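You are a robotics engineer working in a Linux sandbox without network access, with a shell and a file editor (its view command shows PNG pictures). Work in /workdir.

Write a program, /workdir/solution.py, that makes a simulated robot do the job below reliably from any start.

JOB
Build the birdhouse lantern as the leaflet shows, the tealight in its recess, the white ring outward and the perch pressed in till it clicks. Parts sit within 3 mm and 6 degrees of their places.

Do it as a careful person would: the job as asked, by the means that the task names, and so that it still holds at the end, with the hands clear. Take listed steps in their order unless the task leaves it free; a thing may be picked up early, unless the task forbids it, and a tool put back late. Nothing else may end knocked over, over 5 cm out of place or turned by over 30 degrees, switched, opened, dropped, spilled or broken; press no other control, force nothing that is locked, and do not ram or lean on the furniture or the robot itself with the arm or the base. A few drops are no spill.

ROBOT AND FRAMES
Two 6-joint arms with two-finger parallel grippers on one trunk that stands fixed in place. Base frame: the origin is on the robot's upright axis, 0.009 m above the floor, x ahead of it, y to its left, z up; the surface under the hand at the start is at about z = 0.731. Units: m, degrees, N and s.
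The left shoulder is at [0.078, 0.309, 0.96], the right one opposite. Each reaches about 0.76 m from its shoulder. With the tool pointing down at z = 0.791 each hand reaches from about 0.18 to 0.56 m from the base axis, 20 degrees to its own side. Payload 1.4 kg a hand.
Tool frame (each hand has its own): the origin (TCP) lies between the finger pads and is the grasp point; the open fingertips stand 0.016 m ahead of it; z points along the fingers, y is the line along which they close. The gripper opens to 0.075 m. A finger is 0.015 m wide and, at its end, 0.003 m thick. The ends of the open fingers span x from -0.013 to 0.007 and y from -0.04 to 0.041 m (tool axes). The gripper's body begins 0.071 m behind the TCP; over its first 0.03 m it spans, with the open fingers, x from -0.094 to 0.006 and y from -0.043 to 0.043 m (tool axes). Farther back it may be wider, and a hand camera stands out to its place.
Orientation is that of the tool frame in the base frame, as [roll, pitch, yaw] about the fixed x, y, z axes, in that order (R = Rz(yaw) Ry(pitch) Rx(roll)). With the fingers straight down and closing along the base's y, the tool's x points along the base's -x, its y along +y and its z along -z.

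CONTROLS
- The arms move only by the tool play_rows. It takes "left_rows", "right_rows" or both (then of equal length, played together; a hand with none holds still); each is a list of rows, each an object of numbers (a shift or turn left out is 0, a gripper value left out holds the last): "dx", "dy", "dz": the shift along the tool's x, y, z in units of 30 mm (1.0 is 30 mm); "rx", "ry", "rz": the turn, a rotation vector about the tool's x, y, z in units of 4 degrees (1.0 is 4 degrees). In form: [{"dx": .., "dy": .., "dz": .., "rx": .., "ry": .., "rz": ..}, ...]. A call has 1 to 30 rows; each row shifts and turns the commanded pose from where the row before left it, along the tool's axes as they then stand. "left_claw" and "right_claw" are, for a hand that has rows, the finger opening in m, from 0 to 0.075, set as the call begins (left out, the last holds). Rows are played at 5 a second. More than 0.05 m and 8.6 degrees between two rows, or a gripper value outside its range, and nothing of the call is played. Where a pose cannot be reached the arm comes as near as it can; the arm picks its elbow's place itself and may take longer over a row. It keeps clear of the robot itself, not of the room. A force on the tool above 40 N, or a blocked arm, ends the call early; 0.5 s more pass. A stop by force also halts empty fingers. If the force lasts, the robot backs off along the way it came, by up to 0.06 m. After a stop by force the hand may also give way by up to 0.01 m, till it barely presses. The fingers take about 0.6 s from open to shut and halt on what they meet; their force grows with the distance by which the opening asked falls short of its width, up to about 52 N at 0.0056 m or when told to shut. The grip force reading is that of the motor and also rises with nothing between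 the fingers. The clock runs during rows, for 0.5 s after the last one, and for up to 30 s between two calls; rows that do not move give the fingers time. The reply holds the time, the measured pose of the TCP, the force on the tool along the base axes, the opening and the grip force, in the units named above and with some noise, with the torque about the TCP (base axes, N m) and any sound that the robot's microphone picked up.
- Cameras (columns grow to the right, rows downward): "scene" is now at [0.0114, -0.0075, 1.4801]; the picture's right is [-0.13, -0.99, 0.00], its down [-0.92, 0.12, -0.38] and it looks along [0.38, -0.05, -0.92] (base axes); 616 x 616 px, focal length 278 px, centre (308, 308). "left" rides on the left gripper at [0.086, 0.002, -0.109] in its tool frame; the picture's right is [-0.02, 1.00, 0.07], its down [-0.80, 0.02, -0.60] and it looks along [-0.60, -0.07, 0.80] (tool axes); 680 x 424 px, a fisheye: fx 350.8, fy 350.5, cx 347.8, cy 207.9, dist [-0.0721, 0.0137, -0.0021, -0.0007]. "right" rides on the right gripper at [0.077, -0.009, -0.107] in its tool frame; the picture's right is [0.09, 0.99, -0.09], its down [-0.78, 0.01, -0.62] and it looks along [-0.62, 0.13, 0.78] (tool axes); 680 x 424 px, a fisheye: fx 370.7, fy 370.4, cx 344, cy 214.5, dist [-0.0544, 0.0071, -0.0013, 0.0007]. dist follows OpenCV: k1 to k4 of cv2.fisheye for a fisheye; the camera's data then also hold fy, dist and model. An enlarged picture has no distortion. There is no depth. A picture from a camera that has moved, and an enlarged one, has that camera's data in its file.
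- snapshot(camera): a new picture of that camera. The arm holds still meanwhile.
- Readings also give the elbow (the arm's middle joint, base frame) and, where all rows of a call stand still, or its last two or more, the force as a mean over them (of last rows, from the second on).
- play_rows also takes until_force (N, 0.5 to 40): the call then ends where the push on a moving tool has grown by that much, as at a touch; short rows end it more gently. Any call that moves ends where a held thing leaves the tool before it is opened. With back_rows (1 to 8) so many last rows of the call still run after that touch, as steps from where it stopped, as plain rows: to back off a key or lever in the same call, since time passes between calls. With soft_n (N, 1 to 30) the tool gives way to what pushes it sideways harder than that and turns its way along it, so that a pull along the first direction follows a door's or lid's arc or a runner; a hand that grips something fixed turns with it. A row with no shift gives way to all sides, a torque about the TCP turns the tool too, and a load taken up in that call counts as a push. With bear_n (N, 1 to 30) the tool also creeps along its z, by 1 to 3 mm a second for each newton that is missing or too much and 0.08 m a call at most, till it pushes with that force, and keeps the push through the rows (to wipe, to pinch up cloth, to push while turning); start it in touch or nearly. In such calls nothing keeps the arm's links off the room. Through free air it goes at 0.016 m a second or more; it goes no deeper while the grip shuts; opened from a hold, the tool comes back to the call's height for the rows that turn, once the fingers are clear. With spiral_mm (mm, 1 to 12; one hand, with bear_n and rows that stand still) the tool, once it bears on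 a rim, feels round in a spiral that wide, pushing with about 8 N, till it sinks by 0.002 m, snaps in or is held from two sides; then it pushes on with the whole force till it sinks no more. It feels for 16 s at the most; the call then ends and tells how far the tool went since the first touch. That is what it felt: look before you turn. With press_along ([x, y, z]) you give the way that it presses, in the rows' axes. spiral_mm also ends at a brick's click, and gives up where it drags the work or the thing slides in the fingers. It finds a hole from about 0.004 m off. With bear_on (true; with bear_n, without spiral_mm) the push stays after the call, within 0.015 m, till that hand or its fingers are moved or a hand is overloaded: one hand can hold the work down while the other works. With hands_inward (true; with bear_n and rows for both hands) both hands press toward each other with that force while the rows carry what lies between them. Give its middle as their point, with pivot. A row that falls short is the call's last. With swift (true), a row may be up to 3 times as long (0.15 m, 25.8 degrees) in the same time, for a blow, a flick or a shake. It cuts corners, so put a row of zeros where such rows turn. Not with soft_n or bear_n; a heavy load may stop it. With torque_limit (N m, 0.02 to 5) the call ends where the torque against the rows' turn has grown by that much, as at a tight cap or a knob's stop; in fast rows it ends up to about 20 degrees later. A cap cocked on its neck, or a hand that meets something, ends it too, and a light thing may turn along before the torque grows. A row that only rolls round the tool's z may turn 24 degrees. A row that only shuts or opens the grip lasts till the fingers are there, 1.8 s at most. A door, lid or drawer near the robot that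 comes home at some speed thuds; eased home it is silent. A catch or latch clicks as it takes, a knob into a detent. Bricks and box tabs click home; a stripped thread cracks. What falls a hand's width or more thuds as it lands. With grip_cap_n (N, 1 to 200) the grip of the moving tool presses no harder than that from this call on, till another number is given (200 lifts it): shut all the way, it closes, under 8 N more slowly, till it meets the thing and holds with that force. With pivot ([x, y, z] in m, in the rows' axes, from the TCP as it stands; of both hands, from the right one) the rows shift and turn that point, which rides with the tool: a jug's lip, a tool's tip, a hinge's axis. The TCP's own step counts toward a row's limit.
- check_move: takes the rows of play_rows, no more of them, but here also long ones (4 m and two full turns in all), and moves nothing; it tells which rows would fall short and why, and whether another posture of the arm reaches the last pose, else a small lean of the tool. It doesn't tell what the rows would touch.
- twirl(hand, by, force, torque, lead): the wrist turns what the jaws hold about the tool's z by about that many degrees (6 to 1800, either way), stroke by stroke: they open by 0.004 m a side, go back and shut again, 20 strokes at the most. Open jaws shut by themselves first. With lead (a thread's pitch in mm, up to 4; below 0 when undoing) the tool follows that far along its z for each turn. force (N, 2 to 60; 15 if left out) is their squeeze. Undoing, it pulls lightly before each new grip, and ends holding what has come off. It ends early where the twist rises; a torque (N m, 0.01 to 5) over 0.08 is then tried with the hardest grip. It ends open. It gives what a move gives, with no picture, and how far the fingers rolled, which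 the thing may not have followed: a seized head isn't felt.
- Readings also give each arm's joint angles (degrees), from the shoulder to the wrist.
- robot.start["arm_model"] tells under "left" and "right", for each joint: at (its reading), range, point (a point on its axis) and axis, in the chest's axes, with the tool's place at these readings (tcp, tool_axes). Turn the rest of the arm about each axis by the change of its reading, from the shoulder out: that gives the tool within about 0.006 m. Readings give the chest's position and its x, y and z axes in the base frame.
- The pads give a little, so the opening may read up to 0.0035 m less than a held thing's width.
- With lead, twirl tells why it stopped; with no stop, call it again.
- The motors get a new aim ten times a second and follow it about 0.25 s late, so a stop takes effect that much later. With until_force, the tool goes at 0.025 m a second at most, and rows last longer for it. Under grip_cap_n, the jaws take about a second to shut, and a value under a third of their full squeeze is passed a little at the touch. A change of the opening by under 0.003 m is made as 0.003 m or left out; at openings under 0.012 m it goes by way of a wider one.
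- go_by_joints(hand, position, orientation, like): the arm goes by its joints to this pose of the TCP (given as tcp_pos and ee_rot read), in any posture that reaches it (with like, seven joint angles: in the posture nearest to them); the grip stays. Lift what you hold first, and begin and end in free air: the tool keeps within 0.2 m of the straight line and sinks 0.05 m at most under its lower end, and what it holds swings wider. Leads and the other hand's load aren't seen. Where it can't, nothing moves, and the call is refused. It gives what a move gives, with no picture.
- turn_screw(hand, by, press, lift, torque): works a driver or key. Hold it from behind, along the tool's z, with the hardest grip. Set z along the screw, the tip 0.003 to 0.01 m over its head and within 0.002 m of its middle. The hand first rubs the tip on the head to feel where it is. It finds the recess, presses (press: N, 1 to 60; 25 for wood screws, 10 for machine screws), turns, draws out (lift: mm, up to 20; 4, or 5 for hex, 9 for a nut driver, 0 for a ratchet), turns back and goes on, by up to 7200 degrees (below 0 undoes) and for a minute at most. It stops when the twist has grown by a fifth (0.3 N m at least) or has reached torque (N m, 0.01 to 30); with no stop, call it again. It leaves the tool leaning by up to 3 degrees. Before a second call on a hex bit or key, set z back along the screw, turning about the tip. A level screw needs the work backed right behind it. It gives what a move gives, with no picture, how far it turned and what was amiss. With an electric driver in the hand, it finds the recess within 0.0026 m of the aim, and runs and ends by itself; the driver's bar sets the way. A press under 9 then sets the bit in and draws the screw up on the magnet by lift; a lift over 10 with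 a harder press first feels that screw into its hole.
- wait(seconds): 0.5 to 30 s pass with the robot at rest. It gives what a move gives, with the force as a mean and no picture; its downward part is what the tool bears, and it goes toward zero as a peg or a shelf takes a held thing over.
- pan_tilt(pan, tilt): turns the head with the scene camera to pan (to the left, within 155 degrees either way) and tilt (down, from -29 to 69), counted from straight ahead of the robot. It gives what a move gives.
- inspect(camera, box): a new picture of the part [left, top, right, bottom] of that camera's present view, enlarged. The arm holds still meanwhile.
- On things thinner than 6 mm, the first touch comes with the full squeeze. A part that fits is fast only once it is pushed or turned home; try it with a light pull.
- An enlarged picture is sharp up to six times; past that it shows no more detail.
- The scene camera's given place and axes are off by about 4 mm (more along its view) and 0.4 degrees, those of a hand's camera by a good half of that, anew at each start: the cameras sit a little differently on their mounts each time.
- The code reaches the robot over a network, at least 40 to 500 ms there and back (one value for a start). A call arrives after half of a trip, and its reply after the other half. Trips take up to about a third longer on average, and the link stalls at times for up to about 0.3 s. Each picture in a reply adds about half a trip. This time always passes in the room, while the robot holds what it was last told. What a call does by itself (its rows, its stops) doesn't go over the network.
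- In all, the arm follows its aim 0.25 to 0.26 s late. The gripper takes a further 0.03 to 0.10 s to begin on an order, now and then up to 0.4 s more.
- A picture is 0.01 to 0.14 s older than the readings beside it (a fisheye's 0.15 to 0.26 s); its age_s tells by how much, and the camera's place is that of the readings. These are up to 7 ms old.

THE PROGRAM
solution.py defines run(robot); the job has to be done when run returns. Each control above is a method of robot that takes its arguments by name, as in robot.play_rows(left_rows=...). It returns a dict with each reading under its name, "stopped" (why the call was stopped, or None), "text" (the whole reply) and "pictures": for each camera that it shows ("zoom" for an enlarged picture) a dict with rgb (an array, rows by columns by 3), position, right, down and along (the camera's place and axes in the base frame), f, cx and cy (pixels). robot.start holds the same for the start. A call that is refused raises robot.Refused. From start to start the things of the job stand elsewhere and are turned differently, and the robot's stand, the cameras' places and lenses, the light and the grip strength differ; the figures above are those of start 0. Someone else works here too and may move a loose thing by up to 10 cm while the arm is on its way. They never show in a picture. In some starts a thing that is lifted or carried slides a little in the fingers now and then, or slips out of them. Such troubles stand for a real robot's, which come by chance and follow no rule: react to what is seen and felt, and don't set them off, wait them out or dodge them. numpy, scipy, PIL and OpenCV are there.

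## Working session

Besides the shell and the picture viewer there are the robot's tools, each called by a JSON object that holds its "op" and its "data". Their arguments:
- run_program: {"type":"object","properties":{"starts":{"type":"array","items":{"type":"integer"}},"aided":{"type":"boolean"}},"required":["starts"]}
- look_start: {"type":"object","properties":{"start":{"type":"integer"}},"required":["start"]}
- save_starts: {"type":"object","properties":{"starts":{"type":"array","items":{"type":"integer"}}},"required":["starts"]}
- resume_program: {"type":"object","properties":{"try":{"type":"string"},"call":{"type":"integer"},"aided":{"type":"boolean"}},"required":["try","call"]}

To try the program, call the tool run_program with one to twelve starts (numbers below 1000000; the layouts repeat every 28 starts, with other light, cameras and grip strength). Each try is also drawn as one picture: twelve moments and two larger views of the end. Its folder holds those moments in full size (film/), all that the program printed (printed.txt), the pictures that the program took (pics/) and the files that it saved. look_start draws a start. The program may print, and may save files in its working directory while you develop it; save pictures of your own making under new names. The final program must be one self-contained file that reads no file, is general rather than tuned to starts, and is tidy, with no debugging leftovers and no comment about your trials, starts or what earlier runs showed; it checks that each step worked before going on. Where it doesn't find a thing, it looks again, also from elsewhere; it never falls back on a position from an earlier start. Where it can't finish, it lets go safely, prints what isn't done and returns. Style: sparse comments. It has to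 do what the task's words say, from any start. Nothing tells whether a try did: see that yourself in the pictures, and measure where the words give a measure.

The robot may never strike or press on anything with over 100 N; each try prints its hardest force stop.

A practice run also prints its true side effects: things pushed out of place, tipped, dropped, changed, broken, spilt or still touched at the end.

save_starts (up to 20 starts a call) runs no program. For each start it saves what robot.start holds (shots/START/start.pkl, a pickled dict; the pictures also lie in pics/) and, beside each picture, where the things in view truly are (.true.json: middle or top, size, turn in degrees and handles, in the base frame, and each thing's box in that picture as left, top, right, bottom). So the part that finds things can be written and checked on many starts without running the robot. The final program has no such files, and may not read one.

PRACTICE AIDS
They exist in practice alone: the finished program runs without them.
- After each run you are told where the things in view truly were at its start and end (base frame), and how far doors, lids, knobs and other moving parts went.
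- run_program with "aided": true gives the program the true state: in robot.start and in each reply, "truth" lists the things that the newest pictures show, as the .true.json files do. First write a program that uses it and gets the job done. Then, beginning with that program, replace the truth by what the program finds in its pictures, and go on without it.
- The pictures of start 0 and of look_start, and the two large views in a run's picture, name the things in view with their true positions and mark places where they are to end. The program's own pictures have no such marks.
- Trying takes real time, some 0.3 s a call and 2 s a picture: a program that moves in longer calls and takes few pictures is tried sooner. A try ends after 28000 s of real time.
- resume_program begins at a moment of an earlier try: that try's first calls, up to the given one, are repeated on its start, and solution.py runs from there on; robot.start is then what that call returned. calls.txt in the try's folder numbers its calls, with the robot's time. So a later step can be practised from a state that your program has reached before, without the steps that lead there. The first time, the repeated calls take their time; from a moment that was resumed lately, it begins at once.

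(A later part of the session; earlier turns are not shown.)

```bash
cd /workdir && wc -l src/*.py exp/*.py && cat src/a_core.py src/b_shape.py src/c_kit.py
```

```text
   267 src/a_core.py
   142 src/b_shape.py
    74 src/c_kit.py
   204 src/d_fit.py
   208 src/e_robot.py
   253 src/f_find.py
   197 src/g_site.py
   442 src/h_plan.py
   415 src/i_job.py
    38 exp/base.py
    25 exp/calib.py
    53 exp/close.py
    18 exp/fine.py
    85 exp/hook.py
    28 exp/meet.py
    16 exp/push.py
    14 exp/survey.py
    12 exp/t.py
    15 exp/t1.py
    24 exp/t2.py
    13 exp/t3.py
  2543 total
"""Builds the birdhouse lantern: tealight, posts, walls, perch, roof and bird."""
import collections
import copy
import dataclasses
import functools
import itertools

import cv2
import numpy as np
from numpy.lib.stride_tricks import sliding_window_view
from scipy.linalg import block_diag
from scipy.spatial import Delaunay, KDTree
from scipy.spatial.transform import Rotation

HANDS = ("left", "right")
SIDE = {"left": 1.0, "right": -1.0}
X, Y, Z = np.eye(3)
DEG = np.pi / 180


class Trouble(Exception):
    """A step did not work."""


# ---------------------------------------------------------------- poses

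def unit(v):
    v = np.asarray(v, float)
    return v / np.maximum(norm(v), 1e-12)[..., None]


def turn(vector):
    return Rotation.from_rotvec(np.array(vector, float)).as_matrix()


def turn_vector(R):
    return Rotation.from_matrix(np.array(R)).as_rotvec()


def pose(p=(0, 0, 0), R=np.eye(3)):
    p, R = np.asarray(p, float), np.asarray(R, float)
    T = np.zeros(np.broadcast_shapes(p.shape[:-1], R.shape[:-2]) + (4, 4))
    T[..., :3, :3], T[..., :3, 3], T[..., 3, 3] = R, p, 1
    return T


def upright(p, yaw):
    return pose(p, turn(Z * yaw))


def inverse(T):
    R = np.swapaxes(T[..., :3, :3], -1, -2)
    return pose(-(R @ T[..., :3, 3:])[..., 0], R)


def apply(T, points):
    points = np.asarray(points, float)
    if points.ndim == 1:
        return T[..., :3, :3] @ points + T[..., :3, 3]
    return points @ np.swapaxes(T[..., :3, :3], -1, -2) + T[..., None, :3, 3]


def shifted(T, shift):
    return pose(T[..., :3, 3] + shift, T[..., :3, :3])


def nudged(T, step):
    """T shifted by step[:3] and turned about its own origin by step[3:], in base axes."""
    return pose(T[..., :3, 3] + step[..., :3], turn(step[..., 3:]) @ T[..., :3, :3])


def gap(A, B):
    """The step that takes A to B."""
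    R = B[..., :3, :3] @ np.swapaxes(A[..., :3, :3], -1, -2)
    return np.concatenate([B[..., :3, 3] - A[..., :3, 3], turn_vector(R)], -1)


def yaw_of(T):
    return np.arctan2(T[1, 0], T[0, 0])


def lean_of(T):
    return np.arccos(np.clip(T[..., 2, 2], -1, 1))


def wrap(angle, period=2 * np.pi):
    return (angle + period / 2) % period - period / 2


def norm(v):
    return np.sqrt(np.einsum("...i,...i", v, v))


def grid(*axes):
    return np.stack(np.meshgrid(*axes, indexing="ij"), -1).reshape(-1, len(axes))


class Body:
    """Something with a pose. It may ride on another body."""

    def __init__(self, seat, parent=None):
        self.seat, self.parent = seat, parent

    @property
    def T(self):
        return self.parent.T @ self.seat if self.parent else self.seat

    @property
    def origin(self):
        return self.T[:3, 3]

    @property
    def chain(self):
        return [self] + (self.parent.chain if self.parent else [])

    def put(self, T):
        self.seat = inverse(self.parent.T) @ T if self.parent else T

    def ride(self, parent):
        T, self.parent = self.T, parent
        self.put(T)

    def doubt(self, sigmas, frame=None):
        """The covariance of a step of this body, from spreads (mm, degrees) along a frame's axes."""
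        frame = self.T if frame is None else frame
        M = np.kron(np.eye(2), frame[:3, :3])
        M[:3, 3:] = np.cross(frame[:3, :3].T, self.origin - frame[:3, 3]).T
        M = M * np.maximum(sigmas, 0.003) * np.repeat([0.001, DEG], 3)
        return M @ M.T


# ---------------------------------------------------------------- arm kinematics

DOWN = np.diag([-1.0, 1.0, -1.0])
UPPER_ARM, FOREARM, FOREARM_BEND = 0.264, np.hypot(0.245, 0.06), np.arctan2(0.245, 0.06)
SHOULDER_OUT, WRIST_LINK = 0.02, 0.074
WRIST_TO_TCP = np.array([0.044, 0, 0.1663])
JOINT_LOW = np.array([-100, -88, -88, -178, -88, -118]) * DEG
JOINT_HIGH = np.array([100, 118, 85, -2, 88, 118]) * DEG
JOINT_STIFFNESS = np.array([280, 280, 200, 12, 12, 10])


def arm_base(hand):
    return np.array([0.06, 0.3 * SIDE[hand], 0.96])


def joints_of(hand, T):
    """Joint angles for tool poses T, and how far the elbow is from stretching out (m)."""
    R = T[..., :3, :3]
    w = T[..., :3, 3] - R @ WRIST_TO_TCP - arm_base(hand)
    swing = np.arctan2(w[..., 1], w[..., 0])
    c, s = np.cos(swing)[..., None], np.sin(swing)[..., None]
    M = R @ DOWN
    out, across = c * M[..., 0, :] + s * M[..., 1, :], c * M[..., 1, :] - s * M[..., 0, :]
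    pitch = np.arctan2(out[..., 2], M[..., 2, 2])
    side = -np.arcsin(np.clip(across[..., 2], -1, 1))
    roll = np.arctan2(across[..., 0], across[..., 1])
    r = np.hypot(w[..., 0], w[..., 1]) + WRIST_LINK * np.sin(pitch) - SHOULDER_OUT
    h = w[..., 2] + WRIST_LINK * np.cos(pitch)
    d = np.hypot(r, h)
    bend = np.arccos(np.clip((d * d - UPPER_ARM ** 2 - FOREARM ** 2) / (2 * UPPER_ARM * FOREARM), -1, 1))
    lift = np.arctan2(r, h) - np.arctan2(FOREARM * np.sin(bend), UPPER_ARM + FOREARM * np.cos(bend))
    elbow = bend - FOREARM_BEND
    q = np.stack([swing, lift, elbow, wrap(pitch - lift - elbow), side, roll], -1)
    return q, UPPER_ARM + FOREARM - d


def arm_points(hand, q):
    """Shoulder, elbow and both wrist joints for joint angles q."""
    out = np.stack([np.cos(q[..., 0]), np.sin(q[..., 0]), 0 * q[..., 0]], -1)
    points = [arm_base(hand) + SHOULDER_OUT * out]
    angles = (q[..., 1], q[..., 1] + q[..., 2] + FOREARM_BEND, q[..., 1:4].sum(-1) + np.pi)
    for length, a in zip((UPPER_ARM, FOREARM, WRIST_LINK), angles):
        points.append(points[-1] + length * (np.sin(a)[..., None] * out + np.cos(a)[..., None] * Z))
    return np.stack(points, -2)


def tool_at(hand, q):
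    angles = np.stack([q[..., 0], q[..., 1:4].sum(-1), q[..., 4]], -1)
    R = Rotation.from_euler("ZYX", angles).as_matrix() @ turn(q[..., 5:] * Z) @ DOWN
    return pose(arm_points(hand, q)[..., 3, :] + R @ WRIST_TO_TCP, R)


def joint_axes(hand, T):
    """A point on each joint's axis and that axis, with the tool at T."""
    q = joints_of(hand, T)[0]
    shoulder, elbow, wrist, knuckle = arm_points(hand, q)
    across = turn(Z * q[0]) @ Y
    side = turn(Z * q[0]) @ turn(Y * q[1:4].sum()) @ X
    return (np.array([arm_base(hand), shoulder, elbow, wrist, knuckle, knuckle]),
            np.array([Z, across, across, across, side, -T[:3, 2]]))


def joint_moves(hand, T):
    """The step of the tool at T for a turn of each joint."""
    points, axes = joint_axes(hand, T)
    return np.c_[np.cross(axes, T[:3, 3] - points), axes]


def lead_for(hand, T, force):
    """The step by which the command has to lead the tool at T for it to push with that force."""
    moves = joint_moves(hand, T)
    return (moves[:, :3] @ force / JOINT_STIFFNESS) @ moves


def joint_room(hand, T):
    """How far the poses T are inside the arm's range, as an angle; below 0 where out of reach."""
    q, slack = joints_of(hand, T)
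    room = np.minimum(q - JOINT_LOW, JOINT_HIGH - q).min(-1)
    return np.minimum(room, (slack - 0.002) * 8)


# ---------------------------------------------------------------- cameras

OPPONENT = np.array([[0.33, 0.34, 0.33], [0.9, -0.9, 0], [0.45, 0.45, -0.9]], np.float32).T


class View(Body):
    """A picture with its lens and the pose of its camera."""

    def __init__(self, rgb, seat, f, centre, dist=None, parent=None):
        super().__init__(seat, parent)
        self.rgb, self.f, self.centre, self.dist = rgb, np.ones(2) * f, np.asarray(centre, float), dist
        self.size = np.array(rgb.shape[1::-1])
        self.colours = cv2.GaussianBlur(rgb.astype(np.float32), (0, 0), 0.6) @ OPPONENT

    @classmethod
    def of(cls, picture):
        axes = np.column_stack([picture["right"], picture["down"], picture["along"]])
        return cls(np.ascontiguousarray(picture["rgb"], np.uint8), pose(picture["position"], turn(turn_vector(axes))),
                   (picture["f"], picture.get("fy", picture["f"])), (picture["cx"] - 0.5, picture["cy"] - 0.5),
                   picture["dist"] if picture.get("model") == "fisheye" else None)

    def shrunk(self, factor):
        rgb = cv2.resize(self.rgb, None, fx=factor, fy=factor, interpolation=cv2.INTER_AREA)
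        return View(rgb, np.eye(4), self.f * factor, (self.centre + 0.5) * factor - 0.5, self.dist, self)

    def project(self, points):
        local = apply(inverse(self.T), points)
        flat = local[..., :2] / np.maximum(local[..., 2:], 1e-4)
        if self.dist is not None:
            r = np.maximum(norm(flat), 1e-9)
            a = np.arctan(r)
            flat = flat * (a * np.polyval([*self.dist[::-1], 1], a * a) / r)[..., None]
        return flat * self.f + self.centre

    def rays(self, uv):
        flat = (np.asarray(uv, float) - self.centre) / self.f
        if self.dist is not None:
            a = r = np.maximum(norm(flat), 1e-9)
            for _ in range(8):
                a = r / np.polyval([*self.dist[::-1], 1], a * a)
            flat = flat * (np.tan(np.minimum(a, 1.5)) / r)[..., None]
        return unit(np.concatenate([flat, np.ones_like(flat[..., :1])], -1)) @ self.T[:3, :3].T

    def on_level(self, uv, z):
        rays = self.rays(uv)
        return self.origin + rays * ((z - self.origin[2]) / rays[..., 2])[..., None]

    def sees(self, points, margin=0):
        uv = self.project(points)
        ahead = unit(points - self.origin) @ self.T[:3, 2] > 0.55
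        return np.all((uv >= margin) & (uv <= self.size - 1 - margin), -1) & ahead

    def density(self, point):
        """Pixels to the metre at that point."""
        return self.f[0] / norm(point - self.origin)


# ---------------------------------------------------------------- solids

def oblong(a, b, radius=0.0, centre=(0, 0)):
    signs = np.array([(1, 1), (-1, 1), (-1, -1), (1, -1)])
    arc = np.linspace(0, np.pi / 2, 5 if radius else 1)
    return np.array([sign * (np.array([a, b]) / 2 - radius) + centre
                     + radius * np.array([np.cos(t + k * np.pi / 2), np.sin(t + k * np.pi / 2)])
                     for k, sign in enumerate(signs) for t in arc])


def ring(diameter, centre=(0, 0), sides=24):
    t = np.arange(sides) * 2 * np.pi / sides
    return np.c_[np.cos(t), np.sin(t)] * diameter / 2 + centre


class Prism:
    """An outline (mm, anticlockwise) drawn out from low to high along the third of its axes."""

    def __init__(self, outline, low, high, colour=None, axes=np.eye(3)):
        self.outline, self.axes, self.colour = np.asarray(outline, float) / 1000, np.asarray(axes, float), colour
        self.low = np.r_[self.outline.min(0), low / 1000]
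        self.high = np.r_[self.outline.max(0), high / 1000]
        self.cell = max((self.high - self.low)[:2].max() / 700, 5e-5)
        cells = (self.outline - self.low[:2]) / self.cell + 2
        mask = np.zeros(np.ceil(cells.max(0)[::-1] + 3).astype(int), np.uint8)
        cv2.fillPoly(mask, [np.round(cells * 16).astype(np.int32)], 1, shift=4)
        inner, outer = (cv2.distanceTransform(m, cv2.DIST_L2, 5) for m in (mask, 1 - mask))
        self.field = np.where(mask, 1 - inner, outer) * self.cell

    def distance(self, points):
        p = points @ self.axes.T
        near = np.clip(p[..., :2], self.low[:2], self.high[:2])
        i = ((near - self.low[:2]) / self.cell + 2.5).astype(int)
        flat, beyond = self.field[i[..., 1], i[..., 0]], norm(p[..., :2] - near)
        flat = np.where(beyond > 0, np.hypot(np.maximum(flat, 0), beyond), flat)
        along = np.maximum(self.low[2] - p[..., 2], p[..., 2] - self.high[2])
        return np.minimum(np.maximum(flat, along), 0) + np.hypot(np.maximum(flat, 0), np.maximum(along, 0))

    def chords(self, start, step):
        """Where the lines start + t * step enter and leave the prism's box, for t in 0..1."""
        o, d = start @ self.axes.T, step @ self.axes.T
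        d = np.where(abs(d) < 1e-9, 1e-9, d)
        a, b = (self.low - o) / d, (self.high - o) / d
        return np.maximum(np.minimum(a, b).max(-1), 0), np.minimum(np.maximum(a, b).min(-1), 1)

    def edges(self, hollow=False, piece=0.005):
        """Short pieces of the edges: middle, half length as a vector, and both faces' normals."""
        corners = np.c_[self.outline, np.zeros(len(self.outline))]
        sides = np.roll(corners, -1, 0) - corners
        normals = unit(np.cross(sides, Z)) * (-1 if hollow else 1)
        lines = []
        for k, (p, side, n) in enumerate(zip(corners, sides, normals)):
            lines += [(p + Z * self.low[2], side, n, -Z), (p + Z * self.high[2], side, n, Z),
                      (p + Z * self.low[2], Z * (self.high[2] - self.low[2]), n, normals[k - 1])]
        pieces = []
        for p, side, a, b in lines:
            count = max(1, round(norm(side) / piece))
            pieces += [(p + side * (k + 0.5) / count, side / count / 2, a, b) for k in range(count)]
        return np.array(pieces) @ self.axes


class Shape:
    """Prisms joined together, less those that are cut out of them."""

    def __init__(self, solids, cuts=()):
        self.solids, self.cuts = solids, cuts
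        groups = [p.edges() for p in solids] + [p.edges(hollow=True) for p in cuts]
        colours = np.repeat([str(p.colour) for p in (*solids, *cuts)], [len(g) for g in groups])
        edges = np.concatenate(groups)
        keep = abs(self.distance(edges[:, 0])) < 4e-4
        self.edges, self.colours = edges[keep], colours[keep]
        ends = np.concatenate([self.edges[:, 0] + sign * self.edges[:, 1] for sign in (1, -1)])
        self.low, self.high = ends.min(0), ends.max(0)
        self.corners = np.array(list(itertools.product(*zip(self.low, self.high))))
        self.points = ends[np.unique(np.round(ends / 0.008), axis=0, return_index=True)[1]]

    def distance(self, points):
        d = np.min([p.distance(points) for p in self.solids], 0)
        return np.max([d] + [-p.distance(points) for p in self.cuts], 0)

    def hides(self, points, eye):
        hidden = np.zeros(len(points), bool)
        for prism in self.solids:
            enter, leave = prism.chords(points, eye - points)
            k = np.flatnonzero((leave > enter) & ~hidden)
            if len(k):
                t = enter[k, None] + (leave - enter)[k, None] * np.linspace(0.02, 0.98, 14)
                probes = points[k, None] + t[..., None] * (eye - points)[k, None]
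                hidden[k] = self.distance(probes).min(1) < -2.5e-4
        return hidden


class Part(Body):
    """A thing in the room. Its shape has the nominal size, which scale turns into the real one."""

    def __init__(self, kind, seat, scale=1.0, parent=None):
        super().__init__(seat, parent)
        self.kind, self.shape, self.scale = kind, SHAPES[kind], scale
        self.home, self.source, self.lost = None, None, False

    def lose(self):
        self.ride(None)
        self.home, self.lost = None, True

    def at(self, T):
        return Part(self.kind, T, self.scale)

    def rescale(self, factor, eye):
        """Changes size and distance together, so that the part looks the same from eye."""
        centre = np.zeros(3) if self.parent else eye
        self.seat, self.scale = shifted(self.seat, (self.seat[:3, 3] - centre) * (factor - 1)), self.scale * factor
        if self.home is not None:
            self.home = pose(self.home[:3, 3] * factor, self.home[:3, :3])

    def place(self, local):
        return apply(self.T, np.asarray(local) * self.scale)

    def local(self, points):
        T = self.T
        return (points - T[:3, 3]) @ (T[:3, :3] / self.scale)

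    def distance(self, points, within=0.09):
        """Distances to the surface, as far as they are within that range."""
        local = self.local(points)
        near = np.all((local > self.shape.low - within) & (local < self.shape.high + within), -1)
        found = np.full(near.shape, within)
        if near.any():
            found[near] = np.minimum(self.shape.distance(local[near]) * self.scale, within)
        return found

    def hides(self, points, eye):
        return self.shape.hides(self.local(points), self.local(eye))

    @property
    def corners(self):
        return self.place(self.shape.corners)

    @property
    def middle(self):
        return self.corners.mean(0)


# ---------------------------------------------------------------- the kit, at nominal size (mm)

SIDEWAYS, LENGTHWAYS = np.array([X, Z, -Y]), np.array([Y, Z, X])
SOCKETS = [(50, 42), (-50, 42), (-50, -42), (50, -42)]
RACK_SOCKETS = [(-80, -33), (-80, 33), (-20, -33), (-20, 33)]
RACK_SLOTS = [(-56, -32), (56, -32), (-56, 32), (56, 32)]
GABLE = [(-44, 0), (44, 0), (44, 93.1), (0, 124), (-44, 93.1)]
POST = [(-10, -10), (10, -10), (10, -2.5), (5.4, -2.5), (5.4, 2.5), (10, 2.5), (10, 10), (2.5, 10), (2.5, 5.4),
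        (-2.5, 5.4), (-2.5, 10), (-10, 10)]
SLOPES = [(-75.8, 5.6), (-75.8, 0), (0, 53.1), (75.8, 0), (75.8, 5.6), (0, 58.8)]
BIRD = [(-30.1, 39.6), (-28, 34.3), (-24.5, 27.8), (-19.5, 21.6), (-14, 17.3), (-9, 15.1), (-2.5, 14.2), (4, 14.9), (9, 16.9),
        (14, 20.6), (17.8, 25.8), (20, 32.3), (20.8, 38.3), (19.5, 42.8), (16, 46.3), (11.3, 48), (7, 46.8), (3.6, 43.3),
        (1, 38.6), (-1.5, 35.1), (-5, 33.3), (-10, 32.9), (-16, 33.9), (-22, 36.3), (-27, 39)]
WING = [(-16.3, 28), (-13, 24), (-7.5, 20.7), (-3.5, 19.7), (1.5, 21.6), (7.2, 25.8), (5, 28.2), (-1.5, 30.2), (-13, 29.3)]
FINGER_FACE = [(6.3, -58), (6.3, 12), (4.3, 14), (-1.7, 14), (-9.1, 11.5), (-27.7, -9), (-52.7, -31), (-94, -58)]
FINGER_BACK = [(3.6, -55), (23.9, -55), (6.3, -11), (2.8, 12), (0.2, 14), (0, 12)]
LEAFLET_FACE = np.array([X, [0, 0.5, 0.866], [0, -0.866, 0.5]])


def heart(height):
    t = np.linspace(2 * np.pi, 0, 28, endpoint=False)
    up = 13 * np.cos(t) - 5 * np.cos(2 * t) - 2 * np.cos(3 * t) - np.cos(4 * t)
    return np.c_[16 * np.sin(t) ** 3, up] * 1.06 + (0, height)


def board(outline, colour=None, half=2.0):
    return Prism(outline, -half, half, colour, SIDEWAYS)


def rod(diameter, sides, low, high, colour=None):
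    return Prism(ring(diameter, sides=sides), low, high, colour, LENGTHWAYS)


def finger(side):
    splay = turn(np.array([2.9, 0, -0.25]) * side * DEG)
    return Shape([Prism(FINGER_FACE, *sorted((-0.5 * side, -2.1 * side)), None, SIDEWAYS @ splay.T),
                  Prism(FINGER_BACK, *sorted((4.3 * side, 6.8 * side)), None, [side * Y, Z, side * X])])


SHAPES = {
    "floor": Shape([Prism(oblong(150, 134, 7), 0, 16, "brown")],
                   [Prism(oblong(13.3, 13.3, centre=c), 3.6, 16) for c in SOCKETS] + [Prism(ring(41), 10.5, 16)]),
    "post rack": Shape([Prism(oblong(210, 110, 6), 0, 16)],
                       [Prism(oblong(13.3, 13.3, centre=c), 3.6, 16) for c in RACK_SOCKETS]
                       + [Prism(ring(7.4, (60, 0), 12), 6, 16)]),
    "wall rack": Shape([Prism(oblong(220, 110, 6), 0, 19)], [Prism(oblong(93, 5.5, centre=c), 5, 19) for c in RACK_SLOTS]),
    "tealight": Shape([Prism(ring(38), 0, 18.6, "white"), Prism(ring(8, sides=12), 21, 29, "yellow"),
                       Prism(ring(2.5, sides=6), 33, 36)]),
    "post": Shape([Prism(POST, 0, 80), Prism(oblong(11.6, 11.6), -11, 0)]),
    "low wall": Shape([board(oblong(72.4, 80, centre=(0, 40)), "teal")], [board(heart(48))]),
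    "gable wall": Shape([board(GABLE, "green")], [board(heart(68))]),
    "entrance wall": Shape([board(GABLE, "yellow")], [board(ring(28.4, (0, 72))), board(ring(6.2, (0, 40), 12))]),
    "perch": Shape([rod(5.45, 12, 0, 6.3), rod(3.6, 12, 6.3, 7.3), rod(16.3, 6, -3.5, -0.55, "red"), rod(15.2, 6, -4.1, 0, "red"),
                    rod(8.2, 12, -24, -4.1), rod(16.15, 6, -39.6, -24.6, "red"), rod(14.9, 6, -40.2, -24, "red")]),
    "roof": Shape([board(SLOPES, "red", 61.8), Prism(oblong(16, 125.8), 53.8, 74.2, "white")],
                  [Prism(ring(7, sides=12), 62, 74.2)]),
    "bird": Shape([board(BIRD, "blue", 6.3), board(WING, None, 6.6), board([(20, 36), (26.3, 38.2), (20, 40.6)], None, 2.5),
                   Prism(ring(6, sides=12), 0, 11), Prism(ring(13, sides=12), 11, 16)]),
    "leaflet": Shape([Prism(oblong(440, 322, centre=(0, 161)), -3, 0, "white", LEAFLET_FACE)],
                     [Prism(oblong(420, 139, centre=(0, up)), -0.5, 0, None, LEAFLET_FACE) for up in (80, 219)]),
    "plate": Shape([Prism(oblong(300, 820), 810, 893), Prism(oblong(80, 80, centre=(-30, 0)), 893, 1400)]),
    "finger": finger(1),
    "thumb": finger(-1),
    "palm": Shape([Prism(oblong(100, 90, centre=(-44, 0)), -88, -57), Prism(ring(60, (-44, 0), 12), -195, -88),
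                   Prism(oblong(30, 36, centre=(-80, 0)), -112, -88), Prism(oblong(90, 18, centre=(30, 0)), -128, -112),
                   Prism(oblong(36, 44, centre=(96, 0)), -144, -112)]),
}
SYMMETRY = {"floor": 180, "roof": 180, "gable wall": 180, "low wall": 180, "post rack": 180, "tealight": 15}


def spot(x, y, z, yaw, scale):
    return upright(np.array([x, y, z]) * scale / 1000, yaw * DEG)
```

```bash
cd /workdir && cat src/d_fit.py src/e_robot.py
```

```text
# ---------------------------------------------------------------- fitting shapes to pictures

# hue, its range (degrees), and the least and most saturation
COLOURS = {"red": (0, 16, 0.52, 1), "yellow": (45, 14, 0.62, 1), "green": (103, 25, 0.4, 1), "teal": (166, 24, 0.35, 1),
           "blue": (218, 18, 0.38, 1), "brown": (20, 13, 0.3, 0.62), "white": (0, 180, 0, 0.42)}


def paint_map(rgb, colour):
    hue, reach, pale, full = COLOURS[colour]
    h, s, v = np.moveaxis(cv2.cvtColor(rgb.astype(np.float32) / 255, cv2.COLOR_RGB2HSV), -1, 0)
    if colour == "white":
        return np.clip((full - s) / 0.35, 0, 1) * np.clip((v - 0.35) / 0.55, 0, 1)
    light = 0.78 if colour == "brown" else 1
    misses = [(abs(wrap(h - hue, 360)) - reach) / 10, (pale - s) / 0.12, (s - full) / 0.12, (0.15 - v) / 0.1, (v - light) / 0.2]
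    return np.clip(1 - np.max(misses, 0), 0, 1)


def sample(image, uv):
    flat = uv.reshape(len(uv), -1, 2).astype(np.float32)
    values = cv2.remap(image, flat, None, cv2.INTER_LINEAR, borderMode=cv2.BORDER_REPLICATE)
    return values.reshape(uv.shape[:-1] + image.shape[2:])


class Track:
    """The edges of one part that one picture should show."""

    def __init__(self, view, part, blockers=(), most=None):
        self.view, self.part = view, part
        edges = part.shape.edges
        sight = unit(part.local(view.origin) - edges[:, 0])
        along, a, b = np.einsum("ni,nki->kn", sight, unit(edges[:, 1:]))
        sharp = (edges[:, 2] * edges[:, 3]).sum(1) < 0.8
        k = np.flatnonzero(np.where(sharp, np.maximum(a, b) > 0.05, a * b < 0) & (abs(along) < 0.98))
        k = k[view.sees(part.place(edges[k, 0]), 2)]
        if most and len(k):
            run = np.cumsum(norm(edges[k, 1]))
            k = k[np.unique(np.searchsorted(run, np.arange(most) * 0.618 % 1 * run[-1]))]
        for other in blockers:
            k = k[~other.hides(part.place(edges[k, 0]), view.origin)]
        self.edges, self.outline, self.colours = edges[k], (a * b < 0)[k], part.shape.colours[k]
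        self.density = view.density(part.middle)
        self.support, self.extent = 0.0, (2 * norm(edges[k, 1]) * np.sqrt(1 - along[k] ** 2)).sum()

    def image_edges(self):
        """Pixels of the edge pieces, their half lengths, and normals that point off the part."""
        middle, half, a, b = self.edges.transpose(1, 0, 2)
        uv, end, outside = self.view.project(self.part.place([middle, middle + half, middle + 1e-4 * (a + b)]))
        normal = unit(end - uv)[:, ::-1] * (1, -1)
        return uv, end - uv, normal * np.where((normal * (outside - uv)).sum(1) < 0, -1, 1)[:, None]

    def search(self, spread):
        """Looks across each edge piece for changes of colour, about spread (m) to either side."""
        self.spread = max(spread * self.density, 0.8)
        self.uv, half, self.normal = self.image_edges()
        step = max(0.5, self.spread / 6)
        count = int(3 * self.spread / step) + 4
        steps = np.arange(-count, count + 1) * step
        probes = (self.uv[:, None, None] + steps[:, None, None] * self.normal[:, None, None]
                  + np.linspace(-0.7, 0.7, 5)[:, None] * half[:, None, None])
        profile = sample(self.view.colours, probes).mean(2)
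        slope = norm(profile[:, 2:] - profile[:, :-2])
        before, here, after = slope[:, :-2], slope[:, 1:-1], slope[:, 2:]
        peak = (here >= before) & (here > after)
        self.offsets = steps[2:-2] + step / 2 * (after - before) / np.maximum(2 * here - before - after, 1e-6) * peak
        self.strength = peak * here ** 2 / (here ** 2 + 2.5 ** 2) * np.sqrt(np.minimum(here, 30) / 30)
        self.length = np.minimum(norm(half) / self.density / 0.0025, 1)

    def misses(self):
        """How far each piece is from its likeliest edge, and the weight of that."""
        moved = self.view.project(self.part.place(self.edges[:, 0])) - self.uv
        misses = self.offsets - (moved * self.normal).sum(1)[:, None]
        odds = self.strength * np.exp(-0.5 * (misses / self.spread) ** 2)
        self.hits = np.minimum(odds.max(1) / 0.3, 1)
        self.support = np.average(self.hits, weights=self.length)
        share = odds.max(1) / (odds.sum(1) + 0.08)
        weights = share * self.length / (self.spread ** 2 + (4e-4 * self.density) ** 2)
        return misses[np.arange(len(misses)), odds.argmax(1)], weights

    def flow(self, body):
        """How the pieces move in the picture for a step of the body."""
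        sign = (body in self.part.chain) - (body in self.view.chain)
        if not sign:
            return np.zeros((len(self.edges), 2, 6))
        points = self.part.place(self.edges[:, 0])
        moved = self.view.project(points + 1e-5 * np.eye(3)[:, None]) - self.view.project(points)
        pull = sign * moved.transpose(1, 2, 0) / 1e-5
        return np.concatenate([pull, np.cross((points - body.origin)[:, None], pull)], -1)

    def rates(self, body):
        return np.einsum("ni,nij->nj", self.normal, self.flow(body))

    def paint(self):
        """The share of the outline that has the part's own colour just inside it."""
        uv, _, normal = self.image_edges()
        inside = uv - normal * max(1.5, 0.0012 * self.density)
        shares = [np.maximum(paint_map(sample(self.view.rgb, inside[None, k]), colour)[0], 0.6 * (colour == "white"))
                  for colour in COLOURS if (k := self.outline & (self.colours == colour)).any()]
        return np.concatenate(shares).mean() if shares else 1.0


def fit(tracks, doubts, spreads, homes=None):
    """Moves the bodies in doubts till the tracks lie on their pictures' edges; gives their new covariance.

    A key of doubts is a body, or a tuple of bodies that share a covariance. homes holds the seats that the doubts
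    are centred on, where these aren't the present ones.
    """
    bodies = [body for key in doubts for body in (key if isinstance(key, tuple) else [key])]
    homes = [Body((homes or {}).get(b, b.seat), b.parent) for b in bodies]
    H = prior = np.linalg.inv(block_diag(*doubts.values()))
    tracks = [t for t in tracks if len(t.edges)]
    for spread in spreads if tracks else ():
        for track in tracks:
            track.search(spread / 1000)
        J = np.vstack([np.hstack([t.rates(b) for b in bodies]) for t in tracks])
        for _ in range(4):
            miss, weights = np.hstack([t.misses() for t in tracks])
            away = gap(np.array([home.T for home in homes]), np.array([b.T for b in bodies])).ravel()
            H = prior + J.T @ (J * weights[:, None])
            for body, step in zip(bodies, np.linalg.solve(H, J.T @ (weights * miss) - prior @ away).reshape(-1, 6)):
                body.put(nudged(body.T, step))
    return np.linalg.inv(H)


def harmonics(double):
    return np.stack([double.real, double.imag, (double ** 2).real, (double ** 2).imag])


class Chart:
    """A picture's edge directions and paints, prepared for sliding outlines over them."""

    def __init__(self, view):
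        self.view = view
        gx, gy = (cv2.Sobel(view.colours, cv2.CV_32F, *d, scale=1 / 8) for d in ((1, 0), (0, 1)))
        double = ((gx + 1j * gy) ** 2).sum(-1)
        power = abs(double)
        weight = power / (power + 3.0 ** 2) * (np.minimum(power, 400) / 400) ** 0.15
        layers = [*(harmonics(double / (power + 1e-6)) * weight), *(paint_map(view.rgb, c) for c in COLOURS)]
        self.layers = np.array([cv2.GaussianBlur(layer, (0, 0), 1.2) for layer in layers], np.float32)
        self.padded, self.border, self.spots = self.layers, 0, {}

    def slide(self, tracks, reach):
        """How well the tracks agree with the picture at each shift of up to reach pixels."""
        if self.border < 2 * reach:
            self.border = 2 * reach + 8
            self.padded = np.pad(self.layers, ((0, 0), (self.border,) * 2, (self.border,) * 2))
        windows = sliding_window_view(self.padded, (2 * reach + 1,) * 2, (1, 2))
        terms = []
        for track in tracks:
            uv, _, normal = track.image_edges()
            for layer, weights in enumerate(harmonics((normal @ (1, 1j)) ** 2)):
                terms.append(np.c_[np.full(len(uv), layer), uv, weights / 2])
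            for layer, colour in enumerate(COLOURS, 4):
                k = track.outline & (track.colours == colour)
                for side, weight in ((-1.5, 0.6), (2.5, -0.3)) if k.any() else ():
                    terms.append(np.c_[np.full(k.sum(), layer), uv[k] + side * normal[k], np.full(k.sum(), weight)])
        terms = np.concatenate(terms)
        terms = terms[np.all((terms[:, 1:3] > -reach) & (terms[:, 1:3] < self.view.size - 1 + reach), 1)]
        layer, u, v = np.round(terms[:, :3] + np.array([0, 1, 1]) * (self.border - reach)).astype(int).T
        total = np.tensordot(terms[:, 3].astype(np.float32), windows[layer, v, u], 1)
        return total / max(sum(len(t.edges) for t in tracks), 30)

    def patches(self, colour, width, count=400):
        """The pixels where the clearest patches of that colour and about that width are."""
        if (colour, width) not in self.spots:
            paint = self.layers[4 + list(COLOURS).index(colour)]
            scores = cv2.GaussianBlur(paint, (0, 0), 0.3 * width) - 0.9 * cv2.GaussianBlur(paint, (0, 0), 0.7 * width)
            v, u = np.nonzero((scores >= cv2.dilate(scores, np.ones((7, 7), np.uint8))) & (scores > 0.03))
            self.spots[colour, width] = np.c_[u, v][np.argsort(-scores[v, u])[:count]]
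        return self.spots[colour, width]


@functools.lru_cache(5)
def chart_of(view, factor):
    return Chart(view.shrunk(factor))


def search(view, parts, body, doubt, blockers=(), span=100):
    """Tries the poses of body that its doubt allows, with the parts about span pixels wide; gives the best score."""
    corners = np.concatenate([p.corners for p in parts])
    width = norm(np.ptp(corners, axis=0)) * 0.75 * view.density(corners.mean(0))
    factor = min(2 ** (round(2 * np.log2(span / width)) / 2), 1)
    chart, home = chart_of(view, factor), body.T
    tracks = [t for p in parts if len((t := Track(chart.view, p, blockers, 30 + 60 // len(parts))).edges)]
    if sum(len(t.edges) for t in tracks) < 6:
        return 0.0
    root = np.linalg.cholesky(doubt)
    flow = np.concatenate([t.flow(body) for t in tracks]) @ root
    shift = flow.mean(0)
    gain = shift.T @ np.linalg.inv(shift @ shift.T + 0.3 * np.eye(2))
    _, sizes, modes = np.linalg.svd((flow @ (np.eye(6) - gain @ shift)).reshape(-1, 6), full_matrices=False)
    counts = np.round(1.25 * sizes / np.sqrt(len(flow))).astype(int)
    trials = grid(*(np.arange(-n, n + 1) * 2.5 / (n + 0.5) for n in counts))
    reach = int(3 * np.linalg.norm(shift, 2)) + 2
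    offsets = grid(*[np.arange(-reach, reach + 1)] * 2)[:, ::-1] @ gain.T
    results = []
    for trial in trials[norm(trials) < 2.6] @ modes @ (np.eye(6) - gain @ shift):
        body.put(nudged(home, root @ trial))
        scores = chart.slide(tracks, reach).ravel() - 0.003 * (norm(offsets) ** 2 + trial @ trial)
        results.append((scores.max(), trial + offsets[scores.argmax()]))
    score, step = max(results, key=lambda result: result[0])
    body.put(nudged(home, root @ step))
    return score


# ---------------------------------------------------------------- the robot

WIDE_OPEN, FINGERTIP = 0.075, 0.016
HAND_MASS_AT = np.array([-0.03, 0, -0.11])
# sections through a finger: z, how far it reaches along x, its thickness, and a margin (mm)
FINGER_RIBS = [(16, -5, 3, 0.5), (8, -14, 4, 0.5), (0, -22, 6, 1), (-10, -33, 8, 2), (-20, -44, 13, 2.5), (-30, -57, 18, 3),
               (-42, -86, 24, 3), (-58, -92, 26, 3)]
FINGER_BALLS = [(x, side * y, z, margin) for z, end, back, margin in FINGER_RIBS
                for x in np.linspace(end, 6, 2 + (6 - end) // 24) for side in (1, -1) for y in (0.5, back)]
FINGER_BALLS += [(x, side * y, z, margin) for a, b in zip(FINGER_RIBS, FINGER_RIBS[1:])
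                 for z, end, back, margin in np.linspace(a, b, 2 + int(norm(np.subtract(a, b)[:2]) / (4 + 2 * a[3])))[1:-1]
                 for x, y in ((end, 0.5), (6, back)) for side in (1, -1)]
HAND_BALLS = np.array(FINGER_BALLS + [(x, y, -73, 15) for x in (-82, -56, -32, -6) for y in (-32, 0, 32)]
                      + [(-44, 0, z, 31) for z in (-100, -125, -150, -170)] + [(-78, 0, -96, 21), (90, -3, -120, 27)]
                      + [(x, 0, -120, 9) for x in (-5, 12, 29, 46, 63)]) / 1000
FINGERTIPS = HAND_BALLS[:8, :3]


def hand_balls(opening):
    """Middles and radii of balls that cover a hand, in its tool frame."""
    sides = np.sign(HAND_BALLS[:, 1]) * (np.arange(len(HAND_BALLS)) < len(FINGER_BALLS))
    return HAND_BALLS[:, :3] + np.multiply.outer(opening, np.outer(sides, Y / 2)), HAND_BALLS[:, 3]


def hand_parts(opening, tool=None):
    return [Part(kind, pose(Y * side * opening / 2), 1.0, tool) for kind, side in (("finger", 1), ("thumb", -1), ("palm", 0))]


def limb_balls(hand, T):
    """Middles and radii of balls that cover an arm from its shoulder to its wrist."""
    q = joints_of(hand, T)[0]
    shoulder, elbow, wrist, knuckle = np.moveaxis(arm_points(hand, q), -2, 0)
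    across = np.stack([-np.sin(q[..., 0]), np.cos(q[..., 0]), 0 * q[..., 0]], -1)
    motor = np.cross(across, unit(wrist - knuckle))
    crook = elbow + 0.06 * np.cross(unit(wrist - elbow), across)
    middles = [a + (b - a) * t for a, b in ((shoulder, elbow), (crook, wrist)) for t in np.linspace(0, 1, 7)]
    middles += [knuckle + 0.06 * motor, (wrist + knuckle) / 2 + 0.05 * motor]
    return np.stack(middles, -2), np.array([0.048] * 9 + [0.04] * 5 + [0.04, 0.034])


class Errors:
    """A running estimate of how far the tools truly are from their readings.

    Shared by the arms: shift, yaw and scale of the scene camera's world. For each arm: joint offsets, play and
    sag under gravity, and a remainder that holds only near the posture of the last look.
    """

    SHARED = [0.007, 0.007, 0.006, 0.5 * DEG, 0.011]
    OWN = np.r_[np.array([0.5, 0.5, 0.5, 1.3, 1.3, 1.3, 0.35, 0.35, 0.35, 1, 1, 3, 3]) * DEG, np.ones(9)]

    def __init__(self, eye):
        self.eye, self.anchors = eye, {hand: np.zeros(6) for hand in HANDS}
        self.covariance = np.diag(np.r_[self.SHARED, self.OWN, self.OWN] ** 2)
        self.state = np.zeros(len(self.covariance))
        self.columns = dict(zip(HANDS, np.split(np.arange(5, len(self.state)), 2)))
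        for columns in self.columns.values():
            self.state[columns[6:9]] = 0.9 * DEG

    def kinship(self, hand, read):
        return np.exp(-(norm(joints_of(hand, read)[0] - self.anchors[hand]) / 0.7) ** 2)

    def rates(self, hand, read):
        points, axes = joint_axes(hand, read)
        out = read[:3, 3] - self.eye
        joints = joint_moves(hand, read).T
        levers = (np.cross(apply(read, HAND_MASS_AT) - points, -Z) * axes).sum(1)
        loaded = np.tanh(levers[3:] / (0.02, 0.02, 0.008))
        remainder = np.c_[joints * np.r_[0.15, 0.1, 0.1, 0.8 - 0.6 * loaded ** 2] * DEG, np.eye(6, 3) * 5e-4]
        J = np.zeros((6, len(self.state)))
        J[:3, :3], J[:, 3], J[:3, 4] = np.eye(3), np.r_[np.cross(Z, out), Z], out
        J[:, self.columns[hand]] = np.c_[joints, joints[:, 3:] * loaded, (joints * levers)[:, 1:5],
                                         remainder * self.kinship(hand, read)]
        return J

    def offset(self, hand, read):
        return self.rates(hand, read) @ self.state

    def expect(self, arms):
        """Moves on to a look from the arms' present postures and gives the joint doubt of their poses."""
        for arm in arms:
            kin, local = self.kinship(arm.hand, arm.read), self.columns[arm.hand][13:]
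            self.state[local] *= kin
            self.covariance[local] *= kin
            self.covariance[:, local] *= kin
            self.covariance[local, local] += 1 - 0.7 * kin ** 2
            self.anchors[arm.hand] = joints_of(arm.hand, arm.read)[0]
        J = np.vstack([self.rates(arm.hand, arm.read) for arm in arms])
        return J @ self.covariance @ J.T

    def learn(self, arms, before, after):
        """Takes in the poses that a look gave the arms, and how it narrowed their doubt."""
        J = np.vstack([self.rates(arm.hand, arm.read) for arm in arms])
        gain = self.covariance @ J.T @ np.linalg.inv(before)
        self.state += gain @ (np.concatenate([gap(arm.read, arm.T) for arm in arms]) - J @ self.state)
        narrowed = self.covariance - gain @ (before - after) @ gain.T
        self.covariance = (narrowed + narrowed.T) / 2

    def take_scale(self):
        """The factor by which the scene camera's world has to grow; it then counts as done."""
        factor, self.state[4] = 1 / (1 + self.state[4]), 0
        return factor


class Arm(Body):
    """One arm. Its pose is the true one of its tool, as far as that is known."""

    def __init__(self, hand, robot, errors):
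        super().__init__(np.eye(4))
        self.hand, self.robot, self.errors = hand, robot, errors
        self.load, self.other, self.squeezing = None, None, False
        self.note(robot.start)
        self.aim, self.mount = self.read, Body(np.eye(4), self)
        self.lens = self.mounted(robot.start["pictures"][hand])

    def note(self, reply):
        angles = reply[self.hand + "_ee_rot"]
        self.read = pose(reply[self.hand + "_tcp_pos"], Rotation.from_euler("xyz", angles, degrees=True).as_matrix())
        self.opening, self.force = reply[self.hand + "_grip_width"], np.array(reply[self.hand + "_wrist_force"])
        self.reckon()

    def reckon(self):
        self.seat = nudged(self.read, self.errors.offset(self.hand, self.read))

    def at(self, T):
        double = copy.copy(self)
        double.seat = T
        return double

    def setting(self, T):
        """The reading at which the tool truly is at T."""
        read = T
        for _ in range(3):
            read = nudged(T, -self.errors.offset(self.hand, read))
        return read

    def mounted(self, picture):
        view = View.of(picture)
        view.seat, view.parent = inverse(self.read) @ view.seat, self.mount
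        return view

    def backlash(self):
        """How far a touch may move the tool within the play of its wrist, as a covariance."""
        moves = joint_moves(self.hand, self.read)[3:] * DEG
        return moves.T @ moves

    def hides(self, points, eye):
        middles, radii = limb_balls(self.hand, self.T)
        rays = unit(points - eye)
        along = np.clip(rays @ (middles - eye).T, 0.03, norm(points - eye)[:, None])
        hidden = (norm(eye + along[..., None] * rays[:, None] - middles) < radii).any(1)
        for part in hand_parts(self.opening, self):
            hidden[~hidden] = part.hides(points[~hidden], eye + 0.02 * rays[~hidden])
        return hidden

    def distance(self, points):
        middles, radii = limb_balls(self.hand, self.T)
        limbs = (norm(points[..., None, :] - middles) - radii).min(-1)
        return np.min([limbs] + [part.distance(points) for part in hand_parts(self.opening, self)], 0)

    def rows(self, aims):
        poses = np.array([self.aim, *aims])
        steps, self.aim = inverse(poses[:-1]) @ poses[1:], poses[-1]
        return [dict(zip(("dx", "dy", "dz", "rx", "ry", "rz"), map(float, row)))
                for row in np.c_[steps[:, :3, 3] / 0.03, turn_vector(steps[:, :3, :3]) / (4 * DEG)]]

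    def play(self, *paths, **options):
        """Sends the commanded pose along a path, and that of the other arm along a second. Gives the last reply."""
        arms = (self, self.other)
        for first in range(0, len(paths[0]), 30):
            rows = {arm.hand + "_rows": arm.rows(path[first:first + 30]) for arm, path in zip(arms, paths)}
            reply = self.robot.play_rows(**rows, **options)
            cut = reply["stopped"] or "out of reach" in reply["text"]
            for arm in arms:
                arm.note(reply)
                if cut and arm.hand + "_rows" in rows:
                    arm.aim = arm.read
            for arm in arms:
                if arm.load and (arm.opening < 0.001 or arm is self and "left the tool" in str(reply["stopped"])):
                    part, arm.load = arm.load, None
                    part.lose()
                    raise Trouble(f"the {part.kind} slipped out of the fingers")
            if cut:
                break
        return reply

    def move(self, T, stride=0.02, **options):
        """Takes the tool straight to T."""
        step = gap(self.read, self.setting(T))
        count = int(max(norm(step[:3]) / stride, norm(step[3:]) / (5 * DEG))) + 1
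        return self.play(nudged(self.aim, np.r_[1:count + 1, count][:, None] / count * step), **options)

    def steer(self, T, points=((0, 0, 0),), within=0.0008, tries=3):
        """Moves to T and works against the joints' friction till these points of the tool are in place."""
        for _ in range(tries):
            if self.move(T)["stopped"]:
                raise Trouble(f"the {self.hand} hand met something")
            if norm((apply(self.T, points) - apply(T, points)) * (1, 1, 0.5)).max() < within:
                break

    def ease(self, *ways):
        """Rocks the tool a little along each of these directions."""
        self.play([shifted(self.aim, way * reach) for way in ways for reach in (0.002, -0.002, 0.0012, -0.0006, 0)])

    def grip(self, opening, force=200):
        self.squeezing = opening == 0
        return self.play([self.aim] * 2, **{self.hand + "_claw": float(np.clip(opening, 0, WIDE_OPEN))}, grip_cap_n=force)
```

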